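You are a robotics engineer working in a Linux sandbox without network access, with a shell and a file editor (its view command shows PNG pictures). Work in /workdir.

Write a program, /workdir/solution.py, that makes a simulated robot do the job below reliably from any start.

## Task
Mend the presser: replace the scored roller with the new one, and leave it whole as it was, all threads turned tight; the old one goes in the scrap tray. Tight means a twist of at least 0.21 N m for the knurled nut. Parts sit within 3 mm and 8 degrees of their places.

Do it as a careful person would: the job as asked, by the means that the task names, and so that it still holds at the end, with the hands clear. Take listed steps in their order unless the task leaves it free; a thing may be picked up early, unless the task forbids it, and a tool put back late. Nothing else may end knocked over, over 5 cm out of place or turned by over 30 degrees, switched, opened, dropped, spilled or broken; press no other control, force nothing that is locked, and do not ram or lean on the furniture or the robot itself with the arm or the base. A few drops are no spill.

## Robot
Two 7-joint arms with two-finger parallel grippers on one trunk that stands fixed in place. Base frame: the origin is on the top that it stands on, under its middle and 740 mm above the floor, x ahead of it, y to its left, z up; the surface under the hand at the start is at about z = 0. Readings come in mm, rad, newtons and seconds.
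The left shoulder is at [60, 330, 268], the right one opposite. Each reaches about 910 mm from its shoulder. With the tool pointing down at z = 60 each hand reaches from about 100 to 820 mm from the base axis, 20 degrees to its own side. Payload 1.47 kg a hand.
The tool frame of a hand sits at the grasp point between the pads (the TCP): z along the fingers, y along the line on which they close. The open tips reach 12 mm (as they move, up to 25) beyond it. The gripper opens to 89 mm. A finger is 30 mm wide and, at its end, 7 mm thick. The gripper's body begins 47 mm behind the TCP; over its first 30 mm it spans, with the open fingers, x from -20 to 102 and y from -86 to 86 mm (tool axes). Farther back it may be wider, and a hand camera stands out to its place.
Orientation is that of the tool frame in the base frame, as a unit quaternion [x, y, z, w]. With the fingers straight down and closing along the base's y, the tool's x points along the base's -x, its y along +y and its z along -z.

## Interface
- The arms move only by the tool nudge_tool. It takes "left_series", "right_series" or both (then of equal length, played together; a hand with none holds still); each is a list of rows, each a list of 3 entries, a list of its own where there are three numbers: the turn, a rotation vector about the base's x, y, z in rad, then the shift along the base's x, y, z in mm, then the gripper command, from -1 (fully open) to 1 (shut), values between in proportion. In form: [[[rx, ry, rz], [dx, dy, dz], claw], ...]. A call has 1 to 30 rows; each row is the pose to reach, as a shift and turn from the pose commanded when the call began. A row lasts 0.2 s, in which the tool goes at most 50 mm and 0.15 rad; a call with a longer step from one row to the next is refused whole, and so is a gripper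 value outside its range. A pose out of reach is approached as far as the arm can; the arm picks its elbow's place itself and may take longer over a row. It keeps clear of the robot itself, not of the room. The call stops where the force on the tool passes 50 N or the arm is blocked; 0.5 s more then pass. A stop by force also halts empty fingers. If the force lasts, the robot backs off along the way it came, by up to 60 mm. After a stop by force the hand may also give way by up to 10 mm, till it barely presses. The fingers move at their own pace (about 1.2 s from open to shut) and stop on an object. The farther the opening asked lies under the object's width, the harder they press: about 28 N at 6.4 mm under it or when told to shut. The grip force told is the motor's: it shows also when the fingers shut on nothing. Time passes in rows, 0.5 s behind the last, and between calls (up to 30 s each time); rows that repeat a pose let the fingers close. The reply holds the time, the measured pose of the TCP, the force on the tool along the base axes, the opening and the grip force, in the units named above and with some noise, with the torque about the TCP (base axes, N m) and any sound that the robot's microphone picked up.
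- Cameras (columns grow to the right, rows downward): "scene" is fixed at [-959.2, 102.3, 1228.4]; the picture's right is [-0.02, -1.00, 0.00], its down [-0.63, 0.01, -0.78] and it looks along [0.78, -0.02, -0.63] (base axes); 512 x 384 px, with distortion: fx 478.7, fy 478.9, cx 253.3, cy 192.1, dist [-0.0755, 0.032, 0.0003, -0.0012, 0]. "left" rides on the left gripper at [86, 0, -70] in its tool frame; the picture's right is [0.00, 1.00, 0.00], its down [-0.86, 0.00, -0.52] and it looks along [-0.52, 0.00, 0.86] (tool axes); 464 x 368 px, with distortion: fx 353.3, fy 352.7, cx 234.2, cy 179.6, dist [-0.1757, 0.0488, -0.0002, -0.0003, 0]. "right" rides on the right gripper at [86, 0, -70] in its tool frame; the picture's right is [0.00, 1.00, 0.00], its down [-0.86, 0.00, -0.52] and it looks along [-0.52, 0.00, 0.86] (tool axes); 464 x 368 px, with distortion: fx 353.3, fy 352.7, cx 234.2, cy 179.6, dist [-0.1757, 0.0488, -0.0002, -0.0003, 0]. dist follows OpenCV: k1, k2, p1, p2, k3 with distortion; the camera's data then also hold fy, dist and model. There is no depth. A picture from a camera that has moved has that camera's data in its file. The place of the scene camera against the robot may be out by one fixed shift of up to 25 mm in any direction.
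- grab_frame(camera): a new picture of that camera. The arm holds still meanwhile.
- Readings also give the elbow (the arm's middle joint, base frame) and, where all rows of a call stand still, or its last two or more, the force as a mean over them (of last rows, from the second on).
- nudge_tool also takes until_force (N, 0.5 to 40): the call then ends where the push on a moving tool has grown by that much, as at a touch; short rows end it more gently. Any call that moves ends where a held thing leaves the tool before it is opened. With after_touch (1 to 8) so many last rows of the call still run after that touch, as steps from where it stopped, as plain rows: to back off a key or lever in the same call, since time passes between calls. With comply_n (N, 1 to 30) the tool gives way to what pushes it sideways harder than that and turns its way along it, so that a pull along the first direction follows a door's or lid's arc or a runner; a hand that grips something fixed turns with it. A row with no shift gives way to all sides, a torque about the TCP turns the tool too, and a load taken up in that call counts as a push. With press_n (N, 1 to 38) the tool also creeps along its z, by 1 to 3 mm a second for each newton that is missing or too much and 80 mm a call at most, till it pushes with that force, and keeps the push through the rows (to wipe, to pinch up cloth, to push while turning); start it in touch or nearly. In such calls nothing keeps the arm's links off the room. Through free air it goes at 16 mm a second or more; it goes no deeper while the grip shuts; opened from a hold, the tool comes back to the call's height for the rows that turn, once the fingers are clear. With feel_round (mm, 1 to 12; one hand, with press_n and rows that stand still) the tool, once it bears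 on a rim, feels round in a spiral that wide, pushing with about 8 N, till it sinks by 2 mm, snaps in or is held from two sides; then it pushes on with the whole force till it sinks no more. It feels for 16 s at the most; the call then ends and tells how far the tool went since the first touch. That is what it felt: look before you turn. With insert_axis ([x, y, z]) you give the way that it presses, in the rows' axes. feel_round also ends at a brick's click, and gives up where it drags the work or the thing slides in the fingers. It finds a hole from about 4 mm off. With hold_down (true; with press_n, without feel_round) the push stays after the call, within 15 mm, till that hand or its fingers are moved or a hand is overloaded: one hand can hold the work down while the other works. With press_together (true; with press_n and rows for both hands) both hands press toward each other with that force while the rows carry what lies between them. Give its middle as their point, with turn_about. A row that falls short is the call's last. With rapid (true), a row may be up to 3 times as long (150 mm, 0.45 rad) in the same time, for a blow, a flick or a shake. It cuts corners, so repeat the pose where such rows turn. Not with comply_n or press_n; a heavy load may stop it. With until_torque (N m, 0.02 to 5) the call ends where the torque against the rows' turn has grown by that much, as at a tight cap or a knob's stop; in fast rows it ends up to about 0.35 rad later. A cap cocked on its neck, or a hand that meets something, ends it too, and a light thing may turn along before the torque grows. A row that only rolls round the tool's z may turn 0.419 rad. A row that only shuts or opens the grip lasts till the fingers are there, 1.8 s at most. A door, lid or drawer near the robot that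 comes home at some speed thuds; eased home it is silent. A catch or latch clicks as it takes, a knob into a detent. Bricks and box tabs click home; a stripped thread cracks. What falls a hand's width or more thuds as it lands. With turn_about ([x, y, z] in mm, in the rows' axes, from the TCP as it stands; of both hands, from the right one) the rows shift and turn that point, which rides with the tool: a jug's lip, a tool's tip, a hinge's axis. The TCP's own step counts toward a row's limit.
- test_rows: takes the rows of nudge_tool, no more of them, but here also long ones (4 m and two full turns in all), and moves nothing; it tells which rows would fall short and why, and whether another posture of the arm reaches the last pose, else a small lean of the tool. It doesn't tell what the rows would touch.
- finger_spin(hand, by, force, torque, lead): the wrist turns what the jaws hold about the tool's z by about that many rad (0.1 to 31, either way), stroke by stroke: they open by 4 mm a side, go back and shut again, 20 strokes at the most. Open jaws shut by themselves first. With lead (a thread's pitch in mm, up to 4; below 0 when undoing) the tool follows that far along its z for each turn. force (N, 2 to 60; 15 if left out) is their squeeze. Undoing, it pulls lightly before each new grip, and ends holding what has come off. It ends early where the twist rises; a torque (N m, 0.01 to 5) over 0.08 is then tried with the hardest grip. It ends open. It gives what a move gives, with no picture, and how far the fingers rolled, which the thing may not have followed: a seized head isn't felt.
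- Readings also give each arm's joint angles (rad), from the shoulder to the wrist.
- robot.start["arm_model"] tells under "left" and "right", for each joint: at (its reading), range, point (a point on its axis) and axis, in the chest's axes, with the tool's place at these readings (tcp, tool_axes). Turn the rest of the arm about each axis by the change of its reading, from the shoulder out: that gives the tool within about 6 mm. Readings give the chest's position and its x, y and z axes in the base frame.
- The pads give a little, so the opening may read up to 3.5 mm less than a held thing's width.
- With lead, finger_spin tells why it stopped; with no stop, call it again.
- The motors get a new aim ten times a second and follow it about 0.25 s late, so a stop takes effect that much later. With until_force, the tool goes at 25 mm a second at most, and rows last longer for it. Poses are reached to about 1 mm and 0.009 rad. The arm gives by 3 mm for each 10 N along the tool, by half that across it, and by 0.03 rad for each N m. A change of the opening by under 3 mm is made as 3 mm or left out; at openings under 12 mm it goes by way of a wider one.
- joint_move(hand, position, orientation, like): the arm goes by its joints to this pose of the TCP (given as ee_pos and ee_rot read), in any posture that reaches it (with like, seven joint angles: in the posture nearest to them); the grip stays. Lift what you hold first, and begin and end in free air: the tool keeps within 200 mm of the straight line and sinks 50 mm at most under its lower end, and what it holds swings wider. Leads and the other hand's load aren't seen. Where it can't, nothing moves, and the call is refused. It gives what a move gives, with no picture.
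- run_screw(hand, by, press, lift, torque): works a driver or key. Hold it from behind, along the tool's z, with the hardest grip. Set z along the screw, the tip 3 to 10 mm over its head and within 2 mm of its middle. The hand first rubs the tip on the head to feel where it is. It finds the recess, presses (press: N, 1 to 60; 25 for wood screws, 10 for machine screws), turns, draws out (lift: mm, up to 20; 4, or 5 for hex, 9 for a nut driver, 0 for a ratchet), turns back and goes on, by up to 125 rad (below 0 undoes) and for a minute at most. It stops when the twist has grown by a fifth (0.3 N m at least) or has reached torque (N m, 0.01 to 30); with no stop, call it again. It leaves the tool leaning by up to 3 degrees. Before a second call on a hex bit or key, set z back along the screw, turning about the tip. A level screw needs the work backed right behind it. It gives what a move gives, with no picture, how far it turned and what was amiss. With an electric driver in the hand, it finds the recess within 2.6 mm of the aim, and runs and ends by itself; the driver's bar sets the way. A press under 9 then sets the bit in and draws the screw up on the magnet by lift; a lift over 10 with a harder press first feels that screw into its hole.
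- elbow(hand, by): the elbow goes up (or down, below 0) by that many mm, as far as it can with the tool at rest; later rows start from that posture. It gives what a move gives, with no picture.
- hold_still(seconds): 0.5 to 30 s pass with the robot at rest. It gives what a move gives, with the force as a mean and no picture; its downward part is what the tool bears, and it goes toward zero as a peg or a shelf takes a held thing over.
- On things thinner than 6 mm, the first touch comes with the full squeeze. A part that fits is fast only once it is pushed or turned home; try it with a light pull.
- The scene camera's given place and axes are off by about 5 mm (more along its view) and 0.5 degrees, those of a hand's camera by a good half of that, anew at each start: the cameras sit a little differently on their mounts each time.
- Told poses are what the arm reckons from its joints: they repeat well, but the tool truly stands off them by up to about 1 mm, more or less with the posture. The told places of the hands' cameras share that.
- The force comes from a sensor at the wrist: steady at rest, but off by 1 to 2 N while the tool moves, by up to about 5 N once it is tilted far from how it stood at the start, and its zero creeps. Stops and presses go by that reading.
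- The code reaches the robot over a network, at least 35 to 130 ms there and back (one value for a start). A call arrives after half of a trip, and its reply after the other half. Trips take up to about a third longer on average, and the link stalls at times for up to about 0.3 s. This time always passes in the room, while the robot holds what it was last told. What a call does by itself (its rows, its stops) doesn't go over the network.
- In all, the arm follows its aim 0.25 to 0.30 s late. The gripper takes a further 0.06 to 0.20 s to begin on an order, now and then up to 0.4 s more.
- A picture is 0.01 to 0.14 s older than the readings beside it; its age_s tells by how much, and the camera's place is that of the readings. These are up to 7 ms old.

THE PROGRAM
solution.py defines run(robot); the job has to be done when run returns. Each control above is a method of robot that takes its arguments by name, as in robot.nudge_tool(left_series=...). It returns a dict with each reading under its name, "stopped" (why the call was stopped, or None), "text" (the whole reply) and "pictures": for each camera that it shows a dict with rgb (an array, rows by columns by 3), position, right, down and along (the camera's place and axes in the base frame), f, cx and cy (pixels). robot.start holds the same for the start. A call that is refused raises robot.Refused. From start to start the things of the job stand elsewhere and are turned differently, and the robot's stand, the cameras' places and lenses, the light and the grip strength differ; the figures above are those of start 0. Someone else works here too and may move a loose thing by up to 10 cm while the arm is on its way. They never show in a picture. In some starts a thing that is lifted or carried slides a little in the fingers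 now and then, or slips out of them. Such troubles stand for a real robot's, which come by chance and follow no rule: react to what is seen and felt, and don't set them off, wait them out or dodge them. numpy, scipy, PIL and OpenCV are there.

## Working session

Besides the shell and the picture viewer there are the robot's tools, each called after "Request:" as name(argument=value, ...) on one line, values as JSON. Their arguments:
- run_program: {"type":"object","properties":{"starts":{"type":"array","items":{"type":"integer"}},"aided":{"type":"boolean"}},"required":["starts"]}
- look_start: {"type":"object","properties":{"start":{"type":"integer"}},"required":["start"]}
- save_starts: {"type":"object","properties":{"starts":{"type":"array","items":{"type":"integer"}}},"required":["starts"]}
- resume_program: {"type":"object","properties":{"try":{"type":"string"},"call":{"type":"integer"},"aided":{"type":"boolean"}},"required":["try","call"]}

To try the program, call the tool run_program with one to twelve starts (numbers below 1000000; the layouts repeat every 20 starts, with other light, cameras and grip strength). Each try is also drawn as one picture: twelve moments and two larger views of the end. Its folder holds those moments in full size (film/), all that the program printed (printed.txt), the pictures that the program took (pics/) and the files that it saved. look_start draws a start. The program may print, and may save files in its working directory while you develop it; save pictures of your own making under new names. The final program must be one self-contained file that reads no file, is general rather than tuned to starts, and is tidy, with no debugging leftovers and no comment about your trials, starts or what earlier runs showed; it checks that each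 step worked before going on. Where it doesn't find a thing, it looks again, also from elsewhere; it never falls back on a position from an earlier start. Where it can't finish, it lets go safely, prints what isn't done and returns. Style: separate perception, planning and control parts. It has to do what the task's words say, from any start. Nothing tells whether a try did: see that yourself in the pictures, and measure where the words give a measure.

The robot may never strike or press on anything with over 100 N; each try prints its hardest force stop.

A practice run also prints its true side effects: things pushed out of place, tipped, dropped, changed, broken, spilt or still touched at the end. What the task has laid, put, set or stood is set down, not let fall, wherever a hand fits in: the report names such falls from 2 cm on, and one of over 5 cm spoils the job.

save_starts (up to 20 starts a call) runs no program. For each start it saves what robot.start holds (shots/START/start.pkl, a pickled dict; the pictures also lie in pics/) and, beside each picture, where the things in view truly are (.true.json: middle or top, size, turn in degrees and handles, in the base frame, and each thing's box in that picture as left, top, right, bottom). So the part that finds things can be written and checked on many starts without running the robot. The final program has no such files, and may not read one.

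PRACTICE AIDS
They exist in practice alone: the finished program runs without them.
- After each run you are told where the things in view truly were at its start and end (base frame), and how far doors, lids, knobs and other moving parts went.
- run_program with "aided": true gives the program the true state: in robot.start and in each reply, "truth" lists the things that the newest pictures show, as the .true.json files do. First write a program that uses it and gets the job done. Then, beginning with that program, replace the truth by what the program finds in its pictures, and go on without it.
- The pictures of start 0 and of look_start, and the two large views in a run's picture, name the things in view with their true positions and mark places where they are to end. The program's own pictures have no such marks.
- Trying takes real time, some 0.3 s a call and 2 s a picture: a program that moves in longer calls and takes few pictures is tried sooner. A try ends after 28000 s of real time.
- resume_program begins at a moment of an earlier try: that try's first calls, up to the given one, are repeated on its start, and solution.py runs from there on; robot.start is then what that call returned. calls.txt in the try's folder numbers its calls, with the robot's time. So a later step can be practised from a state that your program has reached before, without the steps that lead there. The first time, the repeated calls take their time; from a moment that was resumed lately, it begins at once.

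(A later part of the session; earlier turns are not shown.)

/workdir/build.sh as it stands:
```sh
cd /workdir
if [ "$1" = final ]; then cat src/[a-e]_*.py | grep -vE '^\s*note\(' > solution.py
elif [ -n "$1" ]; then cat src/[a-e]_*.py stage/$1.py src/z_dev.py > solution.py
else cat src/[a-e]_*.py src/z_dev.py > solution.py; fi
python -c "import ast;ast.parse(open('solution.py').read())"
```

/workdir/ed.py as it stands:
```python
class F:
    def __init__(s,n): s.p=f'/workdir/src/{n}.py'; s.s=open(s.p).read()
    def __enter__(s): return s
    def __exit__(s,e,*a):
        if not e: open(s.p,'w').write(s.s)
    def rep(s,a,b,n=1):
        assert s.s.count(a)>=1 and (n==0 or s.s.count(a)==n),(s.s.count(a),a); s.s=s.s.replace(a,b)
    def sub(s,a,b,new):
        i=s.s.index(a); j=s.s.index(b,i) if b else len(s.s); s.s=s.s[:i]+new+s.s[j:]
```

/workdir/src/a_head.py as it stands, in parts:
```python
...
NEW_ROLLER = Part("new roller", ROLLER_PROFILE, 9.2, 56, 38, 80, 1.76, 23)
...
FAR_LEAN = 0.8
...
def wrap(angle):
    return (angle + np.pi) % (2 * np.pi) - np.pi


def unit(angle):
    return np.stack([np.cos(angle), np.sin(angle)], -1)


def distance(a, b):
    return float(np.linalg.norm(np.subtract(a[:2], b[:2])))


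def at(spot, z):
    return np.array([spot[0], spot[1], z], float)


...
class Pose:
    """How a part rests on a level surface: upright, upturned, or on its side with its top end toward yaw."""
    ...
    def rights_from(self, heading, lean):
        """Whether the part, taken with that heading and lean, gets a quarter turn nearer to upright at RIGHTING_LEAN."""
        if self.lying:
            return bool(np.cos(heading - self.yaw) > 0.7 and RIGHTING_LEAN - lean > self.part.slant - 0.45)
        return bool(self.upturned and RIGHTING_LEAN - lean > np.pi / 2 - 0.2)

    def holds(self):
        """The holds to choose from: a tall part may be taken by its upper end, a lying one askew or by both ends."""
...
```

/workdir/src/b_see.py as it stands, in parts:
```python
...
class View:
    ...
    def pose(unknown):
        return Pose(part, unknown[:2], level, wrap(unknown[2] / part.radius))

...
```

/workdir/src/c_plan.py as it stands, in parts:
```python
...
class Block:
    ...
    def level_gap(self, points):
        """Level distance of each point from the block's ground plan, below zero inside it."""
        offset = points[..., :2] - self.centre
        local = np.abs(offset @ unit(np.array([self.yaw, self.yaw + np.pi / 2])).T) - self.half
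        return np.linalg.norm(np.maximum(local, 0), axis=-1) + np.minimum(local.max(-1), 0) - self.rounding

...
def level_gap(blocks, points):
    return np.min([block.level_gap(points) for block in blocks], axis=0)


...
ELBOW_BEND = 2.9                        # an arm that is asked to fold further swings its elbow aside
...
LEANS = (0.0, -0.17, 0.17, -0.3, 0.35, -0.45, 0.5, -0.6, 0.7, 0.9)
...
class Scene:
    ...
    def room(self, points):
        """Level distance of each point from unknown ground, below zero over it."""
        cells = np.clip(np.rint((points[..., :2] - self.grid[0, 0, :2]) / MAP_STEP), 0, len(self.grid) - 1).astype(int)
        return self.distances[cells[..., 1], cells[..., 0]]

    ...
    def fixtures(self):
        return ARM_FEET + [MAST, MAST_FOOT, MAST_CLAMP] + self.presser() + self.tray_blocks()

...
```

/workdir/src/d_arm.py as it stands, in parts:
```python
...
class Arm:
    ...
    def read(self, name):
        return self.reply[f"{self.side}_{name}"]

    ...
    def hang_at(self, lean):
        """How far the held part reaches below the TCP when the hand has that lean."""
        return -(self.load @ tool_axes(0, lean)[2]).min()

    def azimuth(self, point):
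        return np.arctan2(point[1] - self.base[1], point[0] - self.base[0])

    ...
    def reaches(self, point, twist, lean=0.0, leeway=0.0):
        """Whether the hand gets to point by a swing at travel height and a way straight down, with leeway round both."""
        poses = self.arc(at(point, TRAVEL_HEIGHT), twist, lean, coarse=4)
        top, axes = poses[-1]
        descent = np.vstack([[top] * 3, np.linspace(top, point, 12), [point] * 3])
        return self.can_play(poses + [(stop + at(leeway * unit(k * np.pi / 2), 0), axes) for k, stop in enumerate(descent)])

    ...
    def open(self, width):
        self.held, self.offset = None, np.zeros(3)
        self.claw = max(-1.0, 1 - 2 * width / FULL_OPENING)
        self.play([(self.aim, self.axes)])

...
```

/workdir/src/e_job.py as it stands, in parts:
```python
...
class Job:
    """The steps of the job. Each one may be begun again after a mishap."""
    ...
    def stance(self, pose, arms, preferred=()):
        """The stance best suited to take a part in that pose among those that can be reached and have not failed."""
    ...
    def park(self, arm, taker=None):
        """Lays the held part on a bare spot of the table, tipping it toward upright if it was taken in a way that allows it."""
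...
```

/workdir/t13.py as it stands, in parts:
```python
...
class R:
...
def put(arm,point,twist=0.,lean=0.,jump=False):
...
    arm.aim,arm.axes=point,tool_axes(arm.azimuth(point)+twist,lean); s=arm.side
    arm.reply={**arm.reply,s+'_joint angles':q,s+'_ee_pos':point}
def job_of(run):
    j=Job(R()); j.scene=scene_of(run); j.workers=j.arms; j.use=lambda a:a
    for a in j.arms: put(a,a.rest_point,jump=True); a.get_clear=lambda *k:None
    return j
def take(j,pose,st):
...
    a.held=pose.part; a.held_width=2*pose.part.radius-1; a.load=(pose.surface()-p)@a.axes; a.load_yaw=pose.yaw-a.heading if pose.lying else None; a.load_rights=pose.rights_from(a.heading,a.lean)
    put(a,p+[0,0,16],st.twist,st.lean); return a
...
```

```bash
cd /workdir && head -c 29000 src/e_job.py
```

```text
# ======================================================================================
# Control: the job
# ======================================================================================

STATIONS = [("left", (340, 400)), ("left", (250, 150)), ("right", (330, 20)), ("right", (190, -110)), ("right", (320, -290))]
MORE_STATIONS = [("right", (480, 0)), ("left", (480, 250)), ("left", (200, 560))]
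NOOKS = [(20, 170), (-10, -150)]    # beside the trunk, where no station looks
TWISTS = np.linspace(-2.1, 2.1, 13)
ATTEMPTS = 6


class Job:
    """The steps of the job. Each one may be begun again after a mishap."""

    def __init__(self, robot):
        self.robot = robot
        self.hands = {side: Arm(robot, side) for side in ("left", "right")}
        self.arms = list(self.hands.values())
        self.workers = []               # the arms that can work at the axle, the best one first
        self.scene = Scene()
        self.failures = []              # tries that did not give a good hold on a part, as (pose, stance)
        self.nut_level = NUT.seat       # of the nut's underside, as far as it has been turned

    def steps(self):
        return [("finding the presser, the tray and the new roller", self.get_ready),
                ("taking off the nut", self.remove_nut),
                ("taking off the washer", self.remove_washer),
                ("putting the scored roller in the scrap tray", self.scrap_old_roller),
                ("fitting the new roller", self.fit_roller),
                ("refitting the washer", self.fit_washer),
                ("refitting and tightening the nut", self.fit_nut)]

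    def report(self, trouble):
        note("TROUBLE", trouble)
        print(f"Trouble: {trouble}.")
        if isinstance(trouble, Lost):
            self.scene.last_seen[trouble.part] = trouble.place

    def attempt(self, step):
        """Does a step, clearing up and beginning it again when it goes wrong; tells whether it got done."""
        for _ in range(ATTEMPTS):
            try:
                step()
                return True
            except (Trouble, self.robot.Refused) as trouble:
                self.report(trouble)
                self.for_each_arm(self.empty_hand)
        return False

    def for_each_arm(self, action):
        for arm in self.arms:
            try:
                action(arm)
            except (Trouble, self.robot.Refused) as trouble:
                self.report(trouble)

    def empty_hand(self, arm):
        """Leaves a held part on the axle if it is caught there, else lays it down; ends high and open."""
        arm.reply = self.robot.hold_still(seconds=2)
        if arm.held and arm.grips:
            threaded = distance(arm.aim, self.scene.axle) < 15 and arm.aim[2] < arm.over_stud
            if not threaded or not arm.slide(at(arm.aim, arm.over_stud), 4, until_force=12):
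                try:
                    self.park(arm)
                except Trouble:
                    if arm.held:
                        arm.lower(arm.hang - 3)
        if arm.claw == 1:
            arm.open(max(NUT.opening, arm.read("grip_width") + 20))
        arm.get_clear()

    # ---- looking ---------------------------------------------------------------------

    def use(self, arm):
        for other in self.arms:
            if other is not arm:
                other.rest()
        return arm

    def worker(self):
        """The working arm that is already out, else the best one."""
        return self.use(min(self.workers, key=lambda arm: arm.resting))

    def overview(self, arm, place, spot):
        """A picture of a spot from high above place, or None if the arm does not get there."""
        away = np.subtract(place, spot)
        twist = wrap(np.arctan2(away[1], away[0]) - arm.azimuth(place)) if away.any() else 0.0
        tilt = np.arctan(np.linalg.norm(away) / (SURVEY_HEIGHT + 100))
        if abs(twist) > np.pi / 2:
            twist, tilt = wrap(twist + np.pi), -tilt
        pose = at(place, SURVEY_HEIGHT), twist, CAMERA_DOWN_LEAN - tilt
        self.use(arm).get_clear(HIGH)
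        if not arm.can_play(arm.arc(*pose)):
            return None
        arm.soar(*pose)
        return arm.look()

    def overviews(self, stations):
        return filter(None, (self.overview(self.hands[side], spot, spot) for side, spot in stations))

    def look_down_at(self, spot):
        """A picture of a spot from as near above it as a hand gets, or None."""
        for place in np.linspace(spot, MIDDLE, 4):
            for arm in sorted(self.arms, key=lambda arm: stretch_cost(arm, place) + 10 * arm.resting):
                if place[0] > 100 and stretch_cost(arm, place) < 20 and (view := self.overview(arm, place, spot)):
                    return view
        return None

    def get_ready(self):
        scene = self.scene
        for arm in self.arms:
            arm.rise(REST_HEIGHT)
            arm.unwind(arm.rest_point)
        views = []
        for stations in (STATIONS, MORE_STATIONS):
            views += self.overviews(stations)
            presser, scene.tray = find_presser(views), find_tray(views)
            if presser and scene.tray:
                break
        else:
            raise Trouble("the presser or the tray was not found")
        scene.axle, scene.beam_angle = presser
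        self.search(NEW_ROLLER, views)
        for arm in self.arms:
            self.use(arm).rest()
            arm.twists = longest_run(TWISTS, [arm.reaches(at(scene.axle, NUT.seat + NUT.grip), t) for t in TWISTS])
            note("twists", arm.side, arm.twists)
        self.workers = sorted((arm for arm in self.arms if arm.stroke > 1.3),
                              key=lambda arm: (arm.stroke < 3, stretch_cost(arm, scene.axle)))
        if not self.workers:
            raise Trouble("no hand gets to the nut")
        for arm in reversed(self.workers):
            self.sight_axle(self.use(arm))

    def sight_axle(self, arm):
        """Looks at the stud from all round, which gives its place and the camera's mounting."""
        views, pixels, spot = [], [], self.scene.axle
        (low, high), middle = arm.twists, arm.mid_twist
        for z, twist in ((300, middle), (215, middle), (215, high), (185, high), (185, middle), (185, low), (215, low)):
            arm.swing(at(spot, z), twist)
            view = arm.look()
            stud = find_stud(view, spot, 18)
            if stud is not None:
                views.append(view)
                pixels.append(view.project(at(stud, STUD_TOP)))
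                spot = stud if len(views) == 1 else spot
        arm.rise(TRAVEL_HEIGHT)
        if len(views) < 4:
            raise Trouble("the nut was not seen on the presser")
        arm.axle, arm.mount = calibrate(views, pixels, spot)
        note('cal', arm.side, len(views), arm.axle, arm.mount[:3], np.degrees(arm.mount[3:]))
        self.scene.axle = arm.axle

    def search(self, part, views=()):
        """Finds a loose part: in the given pictures, where it was last seen, or all over."""
        scene, best, best_score = self.scene, None, 0.48
        last = [scene.last_seen[part]] if part in scene.last_seen else []
        for view in filter(None, chain(views, map(self.look_down_at, last), self.overviews(STATIONS),
                                       map(self.look_down_at, NOOKS), self.overviews(MORE_STATIONS))):
            pose, score = find_loose(view, part, scene.surfaces())
            note("search", part.name, score, pose and (pose.spot, pose.level, pose.yaw))
            if score > 0.45 and pose.lying and distance(pose.spot, view.position) > 130:
                view = self.look_down_at(pose.spot) or view
                pose, score = find_loose(view, part, scene.surfaces())
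                note("closer", part.name, score, pose and (pose.spot, pose.level, pose.yaw))
            if score > best_score:
                best, best_score = (pose, view), score
            if score > 0.62:
                break
        if not best:
            raise Trouble(f"the {part.name} was not found")
        scene.loose[part], view = best
        scene.map_ground([*views, view])

    def topmost(self, *expected):
        """The uppermost part on the axle; looks from other sides when it is none of those expected."""
        arm = self.worker()
        for twist in (arm.mid_twist, arm.mid_twist + 0.4 * arm.stroke, arm.mid_twist - 0.4 * arm.stroke):
            self.travel(arm, arm.axle, twist)
            part = topmost_part(arm.look(), arm.axle, self.scene.beam_angle)
            note("topmost", part and part.name)
            if part in expected:
                self.scene.axle_bare = part is None
                return part
        raise Trouble(f"the axle shows {'the ' + part.name if part else 'no part'} uppermost")

    def sight_tray(self):
        """Looks down at the tray, following it if it has been moved; gives the picture and a stance over the tray."""
        for _ in range(4):
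            centre = self.scene.tray[0]
            stance = self.stance(Pose(OLD_ROLLER, centre, TRAY_FLOOR + 10), self.workers)
            arm, heading = stance.arm, stance.arm.azimuth(centre) + stance.twist
            arm.get_clear(HIGH)
            arm.swing(at(centre + (25 - 380 * stance.lean) * unit(heading), HIGH), stance.twist, stance.lean)
            view = arm.look()
            tray = find_tray([view], centre, 250)
            if tray and distance(tray[0], centre) < 20:
                self.scene.tray = tray
                return view, stance
            self.scene.tray = tray or find_tray(list(self.overviews(STATIONS))) or self.scene.tray
        raise Trouble("the tray was not found")

    # ---- taking and laying down ------------------------------------------------------

    def travel(self, arm, spot, twist, lean=0.0):
        """Goes over a spot, with a part as low as the way allows, and gently wherever the hand may meet something."""
        scene = self.scene
        if not arm.held and scene.crowding(arm, scene.way(arm, spot, twist, lean)) > 30:
            note("  crowded", arm.side, spot, twist, lean)
            with suppress(self.robot.Refused):
                arm.get_clear(HIGH)
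                arm.unwind(at(spot, SURVEY_HEIGHT), twist, lean)
        way, higher = (scene.way(arm, spot, twist, lean, floor) for floor in (0, TRAVEL_HEIGHT))
        if arm.held and (scene.crowding(arm, way) > scene.crowding(arm, higher) + 50 or not arm.can_play(way)):
            way = higher
        note("way", arm.held.name, arm.aim, spot, [int(p[2]) for p, _ in way]) if arm.held else None
        doubts = scene.doubtful(arm, way)
        note("  gently", doubts.sum(), len(doubts)) if doubts.any() else None
        for gently, stretch in groupby(zip(doubts, way), lambda pair: pair[0]):
            arm.glide([pose for _, pose in stretch], gently)

    def stance(self, pose, arms, preferred=()):
        """The stance best suited to take a part in that pose among those that can be reached and have not failed."""
        @cache
        def crowding(stance):
            arm, point = stance.arm, stance.point(pose)
            way = self.scene.way(arm, point, stance.twist, stance.lean)
            return self.scene.crowding(arm, way + arm.line(point, start=way[-1]))

        failed = [stance for other, stance in self.failures if other.matches(pose, 15)]
        costs = {(stance, leeway): cost - 2 * leeway - 40 * (stance.arm in preferred)
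                 + 70 * sum(stance.likeness(other, pose.spot) for other in failed)
                 for stance, cost in rank_stances(self.scene, arms, pose).items() for leeway in (16, 3)}
        for stance, leeway in best_first(costs, lambda stance, leeway: 0.4 * crowding(stance)):
            self.use(stance.arm).get_clear()
            if stance.arm.reaches(stance.point(pose), stance.twist, stance.lean, leeway):
                note("stance", pose.part.name, stance.arm.side, stance.twist, stance.lean, stance.hold.cost, costs[stance, leeway] + 32, crowding(stance), pose.spot, leeway)
                return stance
        raise Trouble(f"no hand gets to where the {pose.part.name} is needed")

    def pick_up(self, part, takers):
        """Takes a loose part, following it if it has been moved; gives the arm that holds it."""
        loose = self.scene.loose
        for _ in range(6):
            if part not in loose:
                self.search(part)
            pose = loose[part]
            stance = self.stance(pose, self.arms, takers)
            arm = stance.arm
            tried_here = any(other.matches(pose, 15) for other, _ in self.failures)
            self.failures.append((pose, stance))
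            arm.open(part.opening - stance.hold.narrower)
            self.travel(arm, stance.point(pose), stance.twist, stance.lean)
            arm.lower(min(TRAVEL_HEIGHT, pose.top + 220 + 330 * min(stance.lean, 0)) - 1)
            if self.close_in(stance, part, tried_here) and arm.grasp(loose[part]):
                del loose[part]
                if arm.holds_well:
                    self.failures.pop()
                arm.rise(arm.aim[2] + WAY_MARGIN, 8)
                return arm
            if pose.lying and loose.get(part) is pose:
                del loose[part]
            arm.open(part.opening - stance.hold.narrower)
            arm.get_clear()
        raise Trouble(f"the {part.name} could not be picked up")

    def fetch(self, part, takers):
        """Gives one of those arms holding the part upright from straight above, by way of a better spot if need be."""
        for _ in range(7):
            arm = self.pick_up(part, takers)
            if arm in takers and arm.holds_well:
                return arm
            self.park(arm, takers[0])
        raise Trouble(f"the {part.name} could not be taken from straight above")

    def close_in(self, stance, part, sure):
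        """Comes down round a part in stages, looking before each; tells whether it got there.

        A part whose place is sure may be hidden from the camera once the hand is low.
        """
        scene, arm = self.scene, stance.arm
        top = scene.loose[part].top
        for stage, (z, leeway) in enumerate(((top + 60, 20), (top + 18, 8), (0, 4))):
            expected = scene.loose.pop(part)
            scene.last_seen[part] = expected.spot
            pose = find_again(arm.look(), expected, scene.surfaces())
            note("see", part.name, pose and (pose.spot - expected.spot, pose.level, pose.yaw, pose.upturned))
            if not pose and sure and stage > 0:
                pose = expected
            if pose or stage > 0:
                scene.loose[part] = pose or expected
            if not pose or not pose.matches(expected, leeway + 5 * sure):
                return False
            point = stance.point(pose)
            arm.slide(at(point, arm.aim[2]))
            if arm.lower(max(z, point[2]), step=5):
                note("  touched", arm.tcp, point)
                return False
        return True

    def set_down(self, arm, level):
        """Lowers the held part till it stands on that level and lets go; tells whether it did."""
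        part, rest, spot = arm.held, level + arm.hang, arm.aim[:2]
        arm.slide(at(spot, min(arm.aim[2], rest + 90)))
        touched = (arm.aim[2] > rest + 20 and arm.lower(rest + 12, 6, 5)) or arm.lower(rest - 6, 4, 2)
        note("down", part.name, touched, arm.tcp[2] - rest)
        if not touched or arm.tcp[2] > rest + (28 if part.height > 50 else 12):
            arm.rise(arm.aim[2] + WAY_MARGIN)
            return False
        arm.open(arm.release_opening)
        self.scene.last_seen[part] = spot
        if not arm.load_fallen:
            self.scene.loose[part] = Pose(part, spot, level)
        arm.rise(level + part.height + 40, 15)
        arm.get_clear()
        return True

    def park(self, arm, taker=None):
        """Lays the held part on a bare spot of the table, tipping it toward upright if it was taken in a way that allows it."""
        def hazard(spot, twist, lean):
            way = self.scene.way(arm, spot, twist, lean)
            heights = np.array([point[2] for point, _ in way])
            crowding = self.scene.crowding(arm, way + arm.line(at(spot, arm.hang_at(lean)), start=way[-1]))
            if arm.load_fallen and lean < RIGHTING_LEAN:
                crowding += self.scene.crowding(arm, self.scene.way(arm, spot, wrap(twist + arm.load_yaw), TAKING_LEAN))
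            return 0.01 * (heights - heights.min()).sum() + (5 if lean == RIGHTING_LEAN else 0.4) * crowding

        part, costs = arm.held, {}
        tried = [pose.spot for pose, _ in self.failures if pose.part is part and not pose.fallen]
        if distance(arm.aim, arm.base) < 200:
            with suppress(Blocked):
                self.travel(arm, arm.base + 280 * unit(0.6 * arm.azimuth(MIDDLE)), arm.twist, arm.lean)
        for lean in [arm.lean] + [RIGHTING_LEAN] * arm.load_rights:
            costs |= rank_parking(self.scene, arm, taker or self.workers[0], lean)
        for spot, twist, lean in best_first(costs, hazard):
            if all(distance(spot, other) > 50 for other in tried) and arm.reaches(at(spot, arm.hang_at(lean)), twist, lean, 12):
                note("park", part.name, spot, twist, lean, costs[spot, twist, lean], hazard(spot, twist, lean))
                tried.append(spot)
                try:
                    self.travel(arm, spot, twist, lean)
                    if self.set_down(arm, 0):
                        return
                except Blocked:
                    if not arm.held:
                        raise
                    arm.get_clear()
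        raise Trouble(f"no place was found for the {part.name}")

    def retrieve(self, part):
        """Finds a part that got away, and takes it to the table if it fell into the tray or onto the beam."""
        if part not in self.scene.loose:
            self.search(part)
        if self.scene.loose[part].level > 0:
            self.park(self.pick_up(part, self.workers))

    def lift_off(self, arm, part):
        """Takes the topmost loose part off the axle."""
        arm.open(part.opening)
        self.travel(arm, arm.axle, arm.mid_twist)
        arm.slide(at(arm.axle, 190))
        if arm.lower(part.seat + part.grip) and arm.tcp[2] > part.seat + part.grip + 4:
            raise Trouble(f"the hand met something above the {part.name}")
        if not arm.grasp(Pose(part, arm.axle, part.seat)):
            raise Trouble(f"the {part.name} is not between the jaws")
        if arm.slide(at(arm.aim, arm.over_stud), 4, until_force=20):
            raise Trouble(f"the {part.name} stuck on the axle")

    # ---- taking the presser apart ----------------------------------------------------

    def approach_nut(self, twist):
        arm = self.use(self.workers[0])
        arm.open(NUT.opening)
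        self.travel(arm, arm.axle, twist)
        arm.slide(at(arm.axle, 195))
        if arm.lower(self.nut_level + NUT.grip):
            raise Trouble("the hand met something above the nut")

    def regrip_nut(self, arm, twist):
        """Opens, turns back to that twist and takes the nut on the stud anew."""
        pose = Pose(NUT, arm.axle, self.nut_level)
        arm.open(NUT.opening - 6)
        arm.swing(pose.grip_point(), twist)
        if not arm.grasp(pose):
            raise Trouble("the nut is not between the jaws")
        arm.offset = np.zeros(3)

    def nut_holds(self, arm):
        """Pulls lightly at the nut; tells whether the thread kept it."""
        before = arm.aim
        holds = arm.slide(before + [0, 0, 9], 1.5, until_force=6)
        if holds:
            arm.slide(before)
        return holds

    def unscrew_nut(self, arm):
        self.approach_nut(arm.twists[0])
        for _ in range(int(2.5 * THREAD_LENGTH / arm.climb)):
            self.regrip_nut(arm, arm.twists[0])
            arm.roll(arm.stroke, arm.climb + 0.5, 0.2)
            self.nut_level = min(self.nut_level + arm.climb, THREAD_MOUTH)
            if self.nut_level > THREAD_MOUTH - 3 and not self.nut_holds(arm):
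                note("undone", self.nut_level)
                arm.rise(arm.over_stud, 6)
                return
        raise Trouble("the nut did not come off")

    def remove_nut(self):
        if self.topmost(NUT, WASHER) is NUT:
            self.unscrew_nut(self.workers[0])
            self.park(self.workers[0])
            self.topmost(WASHER)
        self.retrieve(NUT)

    def remove_washer(self):
        if self.topmost(WASHER, OLD_ROLLER) is WASHER:
            arm = self.use(self.workers[0])
            self.lift_off(arm, WASHER)
            self.park(arm)
            self.topmost(OLD_ROLLER)
        self.retrieve(WASHER)

    def scrap_old_roller(self):
        on_axle = self.topmost(OLD_ROLLER, None) is OLD_ROLLER
        view, stance = self.sight_tray()
        arm = stance.arm
        if on_axle:
            self.lift_off(arm, OLD_ROLLER)
        elif tray_holds_roller(view, self.scene.tray):
            return
        else:
            self.fetch(OLD_ROLLER, [arm])
        self.travel(arm, self.scene.tray[0], stance.twist, stance.lean)
        if not self.set_down(arm, TRAY_FLOOR) or not tray_holds_roller(self.sight_tray()[0], self.scene.tray):
            raise Trouble("the scored roller is not in the tray")

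    # ---- putting it together ---------------------------------------------------------

    def bring_to_axle(self, part):
        arm = self.fetch(part, self.workers)
        self.travel(arm, arm.axle, np.clip(arm.twist, arm.twists[0] + 0.35, arm.twists[1] - 0.35))
        return arm

    def measure_hold(self, arm):
        """Reads from a picture where the held washer's or nut's bore lies against the TCP."""
        part, view = arm.held, arm.look()
        z = arm.underside + part.height
        spot, score = find_face(view, part, z, arm.tcp, 15)
        spot, share = fit_face(view, part, z, spot)
        note("hold", score, share, (at(spot, z) - arm.tcp) @ arm.tool, arm.hang)
        if part is NUT and (score < 0.5 or other_way_round(view, Pose(NUT, spot, arm.underside))):
            raise Trouble("the nut does not sit upright in the jaws")
        if score > 0.5 and share > 0.4:
            arm.offset = (at(spot, z) - arm.tcp) @ arm.tool * [1, 1, 0]

    def bore_offset(self, arm):
        return (arm.tcp + arm.tool @ arm.offset)[:2] - arm.axle

    def hover(self, arm, shift, underside):
        """Holds the part's bore that far beside the axle and lowers its underside to that height."""
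        arm.slide(at(arm.axle + shift - (arm.axes @ arm.offset)[:2], arm.aim[2]))
        return arm.lower(underside + arm.hang, 4, 5)

    def leave_on_axle(self, arm):
        arm.open(arm.release_opening)
        arm.rise(200, 15)
        arm.rise(TRAVEL_HEIGHT)

    def fit_roller(self):
        if self.topmost(None, NEW_ROLLER) is NEW_ROLLER:
            return
        arm = self.bring_to_axle(NEW_ROLLER)
        search = HoleSearch(1.2, 1.0)
        for _ in range(20):
            if arm.has_slid:
                raise Trouble("the new roller slid in the fingers")
            if not self.hover(arm, search.best(), STUD_TOP + 5):
                arm.lower(NEW_ROLLER.seat + arm.hang - 2, 4, 3)
            note("roller", arm.underside, self.bore_offset(arm), arm.tcp)
            if arm.underside < 115:
                break
            search.missed(self.bore_offset(arm))
            arm.rise(max(arm.aim[2], STUD_TOP + arm.hang) + 8)
        else:
            raise Trouble("the new roller did not go onto the axle")
        if arm.tcp[2] + PALM > STUD_TOP + 2:
            arm.lower(NEW_ROLLER.seat + arm.hang - 2, 9, 2)
            note("pushed", arm.underside)
        arm.slide(arm.aim + [0, 0, 1.5])
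        self.leave_on_axle(arm)
        self.topmost(NEW_ROLLER)

    def fit_washer(self):
        if self.topmost(NEW_ROLLER, WASHER) is WASHER:
            return
        arm = self.bring_to_axle(WASHER)
        self.hover(arm, 0, STUD_TOP + 12)
        search = HoleSearch(0.6, 0.4)
        for _ in range(20):
            self.measure_hold(arm)
            self.hover(arm, search.best(), STUD_TOP + 3)
            arm.lower(WASHER.seat + arm.hang - 3, 3, 1.5)
            note("washer", arm.underside, self.bore_offset(arm))
            if arm.underside < STUD_TOP - 10:
                break
            search.missed(self.bore_offset(arm))
            arm.rise(arm.aim[2] + 5)
        else:
            raise Trouble("the washer did not go onto the stud")
        self.leave_on_axle(arm)
        self.topmost(WASHER)

    def start_nut(self, arm):
        """Sets the held nut on the stud and turns it till the thread has caught."""
        self.travel(arm, arm.axle, arm.twists[1])
        for _ in range(6):
            arm.swing(at(arm.axle, arm.aim[2]), arm.twists[1])
            self.hover(arm, 0, STUD_TOP + 12)
            self.measure_hold(arm)
            self.hover(arm, 0, STUD_TOP + 3)
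            arm.lower(THREAD_MOUTH + arm.hang - 3, 3, 1)
            note("nut", arm.underside, self.bore_offset(arm))
            if arm.underside > THREAD_MOUTH + 2.5:
                arm.play([(arm.aim, arm.axes)] * 3, press_n=8, feel_round=4)
                note("felt", arm.underside, self.bore_offset(arm), arm.reply["stopped"])
            arm.roll(-arm.stroke, 0, 0.15, press_n=4)
            note("turned", arm.underside, self.bore_offset(arm), arm.read("wrist_force"), arm.read("ft_torque"))
            if self.nut_holds(arm):
                self.nut_level = THREAD_MOUTH - arm.climb
                return
            arm.rise(STUD_TOP + 20 + arm.hang)
        raise Trouble("the nut did not catch on its thread")

    def screw_nut_down(self, arm):
        """Turns the nut on, stroke by stroke, till it meets the washer."""
        for _ in range(int(2 * THREAD_LENGTH / arm.climb)):
            self.regrip_nut(arm, arm.twists[1])
            drop = min(arm.climb, self.nut_level - NUT.seat)
            self.nut_level -= drop
            if arm.roll(-arm.stroke, -drop, 0.14 if self.nut_level > NUT.seat + 0.5 else 0.08, until_torque=0.18):
                note("snug", self.nut_level, arm.twist, arm.read("ft_torque"))
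                self.nut_level = NUT.seat
                return
        raise Trouble("the nut did not meet the washer")

    def tighten_nut(self, arm):
        """Turns on in small steps, reading the twist after each; gives the greatest twist."""
        arm.open(NUT.opening - 6)
        idle, greatest = arm.read("ft_torque")[2], 0.0
        self.regrip_nut(arm, arm.twists[1])
        for _ in range(int(min(arm.stroke, 1.6) / 0.03)):
            arm.roll(-0.03)
            greatest = max(greatest, arm.read("ft_torque")[2] - idle)
            if greatest > TORQUE_AIM:
                break
        note("tight", greatest, idle, _)
        return greatest

    def fit_nut(self):
        if self.topmost(WASHER, NUT) is NUT:
            arm = self.workers[0]
            self.approach_nut(arm.twists[1])
            self.regrip_nut(arm, arm.twists[1])
            arm.roll(-arm.stroke, 0, 0.08, press_n=4, until_torque=0.18)
            self.nut_level = max(NUT.seat, self.nut_level - arm.climb)
        else:
            arm = self.fetch(NUT, self.workers)
            self.start_nut(arm)
        for _ in range(3):
            self.screw_nut_down(arm)
            twist = self.tighten_nut(arm)
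            if twist > TORQUE_LEAST:
                break
        else:
            raise Trouble("the nut did not get tight")
        self.leave_on_axle(arm)
        if find_stud(arm.look(), arm.axle, 3) is None:
            self.topmost(NUT)
        print(f"The nut is tightened with {twist:.2f} N m.")


def run(robot):
    job = Job(robot)
    steps = job.steps()
    while steps:
        note("STEP", steps[0][0])
        if not job.attempt(steps[0][1]):
            print("Not done: " + "; ".join(name for name, _ in steps) + ".")
            break
        steps.pop(0)
    job.for_each_arm(Arm.rest)
```

```bash
cd /workdir && tail -c +29001 src/e_job.py; cat stage/slip.py; cat chk.sh tl.sh
```

```text
def run(robot):
    """dev: lets a part fall upright from random places near the axle and has it fetched again"""
    job = Job(robot); rng = np.random.default_rng(int(abs(robot.start['left_ee_pos'][0] * 10 + robot.start['right_ee_pos'][1] * 1000)) + SEED)
    for name, step in job.steps()[:4]: job.attempt(step)
    scene = job.scene
    for k in range(ROUNDS):
        note('STEP', 'round %d' % k); got = []
        def step():
            if job.topmost(None, NEW_ROLLER):
                arm = job.use(job.workers[0]); job.lift_off(arm, OLD_ROLLER); arm.held = NEW_ROLLER; got.append(arm)
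            else: got.append(job.bring_to_axle(PART))
        if not job.attempt(step): print('round', k, 'FAILED'); break
        arm = got[-1]
        try:
            if k == ROUNDS - 1: print('all rounds done'); job.park(arm); break
            spot = scene.axle + rng.uniform(4, 32) * unit(rng.uniform(0, 6.28))
            note('DROP', spot); arm.slide(at(spot, arm.aim[2])); arm.open(88); arm.get_clear()
            scene.last_seen[PART] = spot
        except Trouble as t:
            job.report(t); job.for_each_arm(job.empty_hand)
    job.for_each_arm(Arm.rest)
SEED, PART, ROUNDS = 0, NEW_ROLLER, 6
# chk.sh RUN : things the run report does not show
for d in runs/$1_*; do echo "$(basename $d): $(grep -c 'slipped from' $d/log.txt) slips; $(grep 'in hand knurled' $d/log.txt | tail -1 | grep -o 'tilt [0-9]*'); $(grep ' tight ' $d/log.txt | tail -1 | cut -d' ' -f3-4); $(grep -E 'now (leaflet|scrap tray|spindle)' $d/log.txt | sed -E 's/ +/ /g; s/\.00//g' | tail -2 | tr '\n' ' ') $(grep -o 'the [a-z ]* leant on something, up to [0-9]* N' $d/log.txt | tr '\n' ';')"; done
# tl.sh RUN_START [from] [to] : short log of recoveries
sh lg.sh $1 ${2:-0} 400 | awk -v n=${3:-99999} '$1<=n' | grep -v -E "confirm|see .* \[\[-?[0-2]\.[0-9]+ -?[0-2]\.[0-9]+\]| hold |in hand|now leaflet|TROUBLE the (left|right) arm|grasp new roller 5[5-7]" | sed -E 's/\(the readings are from after the stop\)//; s/stopped in row/row/; s/the force on the tool passed its limit at//; s/the arm was blocked \(forearm on something outside\)/blocked/; s/new roller/NR/; s/([0-9]{2,})\.[0-9]{2}/\1/g; s/ hand out of reach, approached as far as the arm can//; s/\(1 is at the shoulder\)//; s/ was \[.*//' | cut -c1-170
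```

```bash
cd /workdir && rm -rf src_037 && cp -r src src_037 && cat > /tmp/x.py <<'EOF'
from ed import F
with F('a_head') as f:
    f.rep('''FAR_LEAN = 0.8
TAKING_LEAN, RIGHTING_LEAN = -0.3, 1.15     # to take a fallen part, and then to tip it toward upright
''','''TAKING_LEAN, FAR_LEAN = -0.45, 0.85     # suited to take a fallen part, and then to tip it toward upright
LEAST_LEAN, MOST_LEAN = -0.6, 1.15
''')
    f.sub('    def rights_from(self', '    def holds(self)', '''    def righting_lean(self, heading, lean):
        """The lean that brings the part, taken with that heading and lean, a quarter turn nearer to upright, or None."""
        if self.upturned:
            lean += np.pi / 2 - 0.15
        elif self.lying and abs(np.cos(heading - self.yaw)) > 0.7:
            lean += np.sign(np.cos(heading - self.yaw)) * (self.part.slant - 0.48)
        else:
            return None
        return lean if LEAST_LEAN <= lean <= MOST_LEAN else None

''')
with F('c_plan') as f:
    f.rep('''        lack += 300 * np.maximum(0, postures[:, 3] - ELBOW_BEND)
''','''        lack += 300 * (np.maximum(0, postures[:, 3] - ELBOW_BEND) + np.maximum(0, WRIST_BEND - postures[:, 5]))
''')
    f.rep('''# Balls round the forearm''','''WRIST_BEND = 0.4                        # a wrist that is straighter may spin round
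# Balls round the forearm''')
    f.rep('if lean < RIGHTING_LEAN else (gaps','if lean <= max(LEANS) else (gaps')
    f.rep('''            if pose.rights_from(azimuth + twist, lean):
                cost += 40 * abs(lean - TAKING_LEAN) - 45
''','''            if next_lean := pose.righting_lean(azimuth + twist, lean):
                cost += 200 * max(0, lean - FAR_LEAN, next_lean - FAR_LEAN) + 60 * max(0, TAKING_LEAN - min(lean, next_lean)) - 60
''')
    f.rep('''            if arm.load_fallen and lean < RIGHTING_LEAN:
''','''            if arm.load_fallen and lean != arm.load_lean:
''')
    f.rep('for next_lean in (TAKING_LEAN, RIGHTING_LEAN))','for next_lean in (TAKING_LEAN, FAR_LEAN))')
    f.rep('LEANS = (0.0, -0.17, 0.17, -0.3, 0.35, -0.45, 0.5, -0.6, 0.7, 0.9)','LEANS = (0.0, -0.17, 0.17, -0.3, 0.35, TAKING_LEAN, 0.5, LEAST_LEAN, 0.7, 0.9)')
with F('d_arm') as f:
    f.rep('        self.load_rights = False\n','        self.load_lean = None           # that rights the part as it is held now\n')
    f.rep('self.load_rights = pose.rights_from(self.heading, self.lean)','self.load_lean = pose.righting_lean(self.heading, self.lean)')
with F('e_job') as f:
    f.rep('''            if arm.load_fallen and lean < RIGHTING_LEAN:
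''','''            if arm.load_fallen and lean != arm.load_lean:
''')
    f.rep('(5 if lean == RIGHTING_LEAN else 0.4)','(3 if lean > FAR_LEAN else 0.8 if lean == arm.load_lean else 0.4)')
    f.rep('''        tried = [pose.spot for pose, _ in self.failures if pose.part is part and not pose.fallen]
''','''        tried = [pose for pose, _ in self.failures if pose.part is part]
''')
    f.rep('for lean in [arm.lean] + [RIGHTING_LEAN] * arm.load_rights:','for lean in {arm.lean, arm.load_lean} - {None}:')
    f.rep('''            if all(distance(spot, other) > 50 for other in tried) and arm.reaches(at(spot, arm.hang_at(lean)), twist, lean, 12):
''','''            fresh = all(distance(spot, pose.spot) > 50 or pose.fallen and lean == arm.load_lean for pose in tried)
            if fresh and arm.reaches(at(spot, arm.hang_at(lean)), twist, lean, 12):
''')
    f.rep('tried.append(spot)','tried.append(Pose(part, spot))')
EOF
PYTHONPATH=. python /tmp/x.py && grep -n "RIGHTING_LEAN\|load_rights\|rights_from" src/*.py stage/*.py; cat t21.py; cat t13.py | head -60
```

```text
exec(open('t13.py').read().rsplit("if __name__",1)[0])
for run,spot,tw,loose in (('037_start61',(314,-318),.55,{WASHER:(369,-230),NUT:(128,100)}),('037_start74',(121,95),1.76,{WASHER:(396,-167),NUT:(219,130)}),('037_start63',(486,-139),.26,{WASHER:(398,-170),NUT:(278,70)})):
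    j=job_of(run); sc=j.scene; sc.axle_bare=True; sc.loose={p:Pose(p,np.array(s,float)) for p,s in loose.items()}; a=j.arms[1]
    pose=Pose(NEW_ROLLER,np.array(spot,float),0,a.azimuth(spot)+tw); take(j,pose,Stance(a,tw,-.3,Hold()))
    c=rank_parking(sc,a,j.arms[0],RIGHTING_LEAN); print(run,len(c))
    for (s,t,l),v in sorted(c.items(),key=lambda x:x[1])[:14]:
        way=sc.way(a,s,t,l); way+=a.line(at(s,a.hang_at(l)),start=way[-1]); Q=np.array(list(a.chain.follow(a.read('joint angles'),way))); E=np.array([a.chain.forward(q)[0][3] for q in Q])
        print('  ',np.round(s),'%.1f cost %.0f crowd %.0f q4 %.2f q6 %.2f stray %.2f zmax %.0f'%(t,v,sc.crowding(a,way),Q[:,3].max(),Q[:,5].min(),np.abs(np.sin(Q[:,1])*np.sin(Q[:,2])).max(),max(p[2] for p,_ in way)),'elbow',E[-1].round())
# offline: a fake robot to plan with
exec(open('t7.py').read().split("if __name__")[0]); exec(open('src/d_arm.py').read()); exec(open('src/e_job.py').read())
start=pickle.load(open(sorted(glob.glob('/workdir/shots/*/start.pkl'))[0],'rb'))
class R:
    start=start; Refused=KeyError
    def test_rows(s,**k): return dict(text='every row is in reach')
def put(arm,point,twist=0.,lean=0.,jump=False):
    q=arm.chain.upright_posture(point,arm.azimuth(point),twist,lean) if jump else list(arm.chain.follow(np.array(arm.read('joint angles')),arm.arc(point,twist,lean)))[-1]
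    arm.aim,arm.axes=point,tool_axes(arm.azimuth(point)+twist,lean); s=arm.side
    arm.reply={**arm.reply,s+'_joint angles':q,s+'_ee_pos':point}
def job_of(run):
    j=Job(R()); j.scene=scene_of(run); j.workers=j.arms; j.use=lambda a:a
    for a in j.arms: put(a,a.rest_point,jump=True); a.get_clear=lambda *k:None
    return j
def take(j,pose,st):
    a=st.arm; p=st.point(pose); put(a,at(p,235),st.twist,st.lean,True); put(a,p,st.twist,st.lean)
    a.held=pose.part; a.held_width=2*pose.part.radius-1; a.load=(pose.surface()-p)@a.axes; a.load_yaw=pose.yaw-a.heading if pose.lying else None; a.load_rights=pose.rights_from(a.heading,a.lean)
    put(a,p+[0,0,16],st.twist,st.lean); return a
class Done(Exception): pass
def stop(*a): raise Done
def fm(x): return '%.2f'%x if isinstance(x,float) else str(np.round(x).tolist()) if isinstance(x,(tuple,np.ndarray)) else str(x)
def note(*a):
    if a[0] in('stance','park'): print('  ',' '.join(map(fm,a)),end='')
if __name__=='__main__':
    for run in sys.argv[1:]:
        j=job_of(run); j.travel=stop; t=time.process_time(); print(run,end='')
        j.stance(Pose(OLD_ROLLER,j.scene.tray[0],14),j.arms); print(end='\n          ')
        j.stance(j.scene.loose[NEW_ROLLER],j.arms,j.arms); print(' %.1fs'%(time.process_time()-t))
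```

```bash
cd /workdir && sed -i 's/a.load_rights=pose.rights_from(a.heading,a.lean)/a.load_lean=pose.righting_lean(a.heading,a.lean)/' t13.py && cat > t22.py <<'EOF'
exec(open('t13.py').read().rsplit("if __name__",1)[0])
rng=np.random.default_rng(int(sys.argv[1]))
for run in sys.argv[2:]:
  j0=job_of(run)
  for k in range(6):
    j=Job(R()); j.scene=sc=j0.scene; j.workers=j.arms; j.use=lambda a:a
    for a in j.arms: put(a,a.rest_point,jump=True); a.get_clear=lambda *k:None
    sc.axle_bare=True; sc.loose={}
    while 1:
        spot=sc.axle+rng.uniform(60,330)*unit(rng.uniform(0,6.28))
        if sc.room(spot)>35 and level_gap(sc.fixtures(),spot)>33 and spot[0]>40: break
    pose=Pose(NEW_ROLLER,spot,0,rng.uniform(-3.14,3.14)); print('\n',run[-2:],end='')
    for it in range(3):
        t=time.process_time()
        try: st=j.stance(pose,j.arms,j.arms)
        except Trouble as e: print(e); break
        j.failures.append((pose,st)); a=take(j,pose,st); got=[]
        def trav(arm,*k):
            if distance(arm.aim,arm.base)<200: put(arm,at(k[0],arm.aim[2]),k[1],k[2]); return
            got.append(k); raise Done
        j.travel=trav
        try: j.park(a)
        except Done: pass
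        except Trouble as e: print(e); break
        s,tw,l=got[0]; print(' %.1fs'%(time.process_time()-t),end='')
        if l==a.load_lean: print(' RIGHTED',end=''); break
        pose=Pose(NEW_ROLLER,np.array(s),0,wrap(a.azimuth(s)+tw+a.load_yaw)); a.held=None; put(a,at(s,235),tw,l,True); print('\n      ',end='')
EOF
python t22.py 1 037_start61 037_start72 037_start73 037_start79 033_start49 2>&1 | sed 's/new roller//g; s/\.0\b//g' | cut -c1-200
```

```text
 61   stance  right 0.53 -0.45 30 0.83 0.00 [62, 82] 16   park  [100, -105] 1.57 0.83 56.38 13.80 2.0s RIGHTED
 61   stance  left 0.01 -0.60 0.00 38.14 16.70 [92, 195] 16   park  [400, 375] 2.09 -0.60 249.98 38.92 1.9s
         stance  left -1.08 -0.45 0.00 -90.29 0.00 [400, 375] 16   park  [400, 375] -1.57 0.83 27.31 1.44 1.0s RIGHTED
 61   stance  right -0.16 0.00 0.00 -5.26 0.00 [111, 70] 16   park  [160, 105] -1.57 0.00 320.98 11.42 1.5s
         stance  right 1.60 -0.45 0.00 -60.42 0.00 [160, 105] 16   park  [100, -135] 1.57 0.83 47.89 11.53 1.6s RIGHTED
 61   stance  left -0.59 -0.45 55 37.90 0.00 [190, -116] 16   park  [100, -105] -1.57 0.83 50.25 6.76 1.8s RIGHTED
 61   stance  left 1.79 0.70 15 -32.18 126.00 [156, 218] 16   park  [460, 345] 1.57 -0.58 39.55 23.51 2.3s RIGHTED
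 61   stance  left 0.25 0.00 25 15.95 0.00 [125, -49] 16   park  [430, 375] -2.09 0.00 217.62 45.28 1.6s
         stance  left 0.82 -0.45 0.00 -96.24 0.00 [430, 375] 16   park  [430, 375] 1.05 0.83 26.97 1.03 1.1s RIGHTED
 72   stance  left -2.21 -0.45 30 -13.68 0.00 [370, 77] 16   park  [295, 10] -1.05 0.83 22.38 1.56 1.1s RIGHTED
 72   stance  right 0.56 0.00 25 36.61 0.00 [126, 130] 16   park  [205, -20] 0.52 0.00 179.13 3.18 1.0s
         stance  right 0.80 -0.45 0.00 -96.89 0.00 [205, -20] 16   park  [205, 40] 1.05 0.83 15.57 1.17 1.1s RIGHTED
 72   stance  left -0.10 -0.60 60 109.65 10.42 [161, 410] 16   park  [325, 10] -0.52 -0.60 184.97 4.52 1.3s
         stance  right -0.76 -0.45 0.00 -95.21 0.00 [325, 10] 16   park  [325, 10] -1.05 0.83 16.14 1.17 1.1s RIGHTED
 72   stance  left -2.96 0.00 60 150.82 29.57 [333, 401] 16   park  [265, 10] 0.00 0.00 196.41 37.67 3.4s
         stance  left -1.60 -0.45 0.00 -94.95 0.00 [265, 10] 16   park  [265, 10] -1.05 0.83 15.93 1.17 0.9s RIGHTED
 72   stance  left -0.81 -0.45 0.00 -95.43 0.00 [231, -48] 16   park  [235, -20] -1.05 0.83 16.19 1.04 0.9s RIGHTED
 72   stance  left 0.66 -0.45 0.00 -94.57 0.00 [383, -15] 16   park  [355, 10] 1.05 0.83 18.10 1.17 1.1s RIGHTED
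 73   stance  left -1.81 0.70 0.00 -64.41 0.00 [469, 161] 16   park  [275, 35] -1.57 -0.58 24.27 8.20 2.4s RIGHTED
 73   stance  right -1.97 -0.45 0.00 -87.65 0.00 [465, -64] 16   park  [365, -115] -1.05 0.83 25.51 2.67 1.9s RIGHTED
 73   stance  right 0.83 -0.45 0.00 -60.26 0.00 [259, 64] 16   park  [215, 65] 1.05 0.83 13.78 1.18 1.0s RIGHTED
 73   stance  left 1.28 0.00 60 32.64 0.00 [522, 415] 16   park  [425, 515] 2.09 0.00 191.99 0.68 0.9s
         stance  left 0.54 -0.45 0.00 -96.10 0.00 [425, 515] 16   park  [425, 515] 1.05 0.83 23.81 1.17 1.0s RIGHTED
 73   stance  left 2.94 -0.17 60 60.67 25.16 [552, 189] 16   park  [245, -25] 1.05 -0.17 195.28 24.80 2.7s
         stance  left -0.54 -0.45 0.00 -96.27 0.00 [245, -25] 16   park  [215, 5] -1.57 0.83 18.63 1.44 1.3s RIGHTED
 73   stance  left 0.35 0.70 25 -64.19 0.00 [477, -118] 16   park  [305, -55] 0.00 -0.58 25.28 88.89 4.4s RIGHTED
 79   stance  left -0.73 -0.60 25 -38.85 168.11 [60, 202] 16   park  [325, -40] -1.05 0.68 27.37 19.00 4.1s RIGHTED
 79   stance  left -1.34 0.70 0.00 -70.80 0.00 [293, 9] 16   park  [205, 20] -1.05 -0.58 14.97 2.23 1.3s RIGHTED
 79   stance  left -0.68 0.70 0.00 -71.43 1.79 [185, 11] 16   park  [265, -10] -1.57 -0.58 20.23 1.54 1.9s RIGHTED
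 79   stance  left -2.31 0.90 30 -12.88 63.00 [108, 207] 16   park  [205, 20] -1.05 -0.38 21.85 61.11 5.6s RIGHTED
 79   stance  left -0.68 0.70 0.00 -89.38 0.00 [291, -45] 16   park  [265, -10] -1.57 -0.58 18.66 1.43 1.8s RIGHTED
 79   stance  right 0.08 0.00 30 5.06 0.00 [298, 241] 16   park  [265, -40] 1.57 0.00 193.13 18.07 3.0s
         stance  left 0.46 -0.45 0.00 -96.00 0.00 [265, -40] 16   park  [295, -40] 1.05 0.83 17.18 1.31 1.1s RIGHTED
 49   stance  left -0.50 -0.45 0.00 -52.18 0.00 [207, 206] 16   park  [140, -70] -1.57 0.83 33.01 19.18 3.0s RIGHTED
 49   stance  left -0.42 0.90 0.00 -75.63 34.45 [328, -180] 16   park  [260, -100] -1.57 -0.38 23.84 4.34 2.1s RIGHTED
 49   stance  right 1.62 0.00 60 26.65 0.00 [179, 86] 16   park  [230, -100] -0.52 0.00 205.33 22.98 1.5s
         stance  right 1.08 -0.45 0.00 -95.78 0.00 [230, -100] 16   park  [170, -10] 1.05 0.83 21.57 0.41 1.3s RIGHTED
 49   stance  right 0.46 -0.45 30 -26.87 0.00 [164, 77] 16   park  [170, -10] 1.05 0.83 20.36 8.13 1.3s RIGHTED
 49   stance  right -0.51 0.00 25 4.67 5.86 [276, -59] 16   park  [320, -190] -1.05 0.00 193.97 9.87 1.2s
         stance  right -1.34 -0.45 0.00 -95.07 0.00 [320, -190] 16   park  [320, -190] -1.57 0.83 20.27 1.44 1.0s RIGHTED
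 49   stance  right -2.26 0.00 0.00 -13.10 0.00 [213, 242] 16   park  [230, -100] -2.09 0.00 197.05 21.14 1.3s
         stance  right 1.08 -0.45 0.00 -95.78 0.00 [230, -100] 16   park  [170, -10] 1.05 0.83 21.57 0.41 1.2s RIGHTED
```

```bash
cd /workdir && sh build.sh slip
```

```text
(no output)
```

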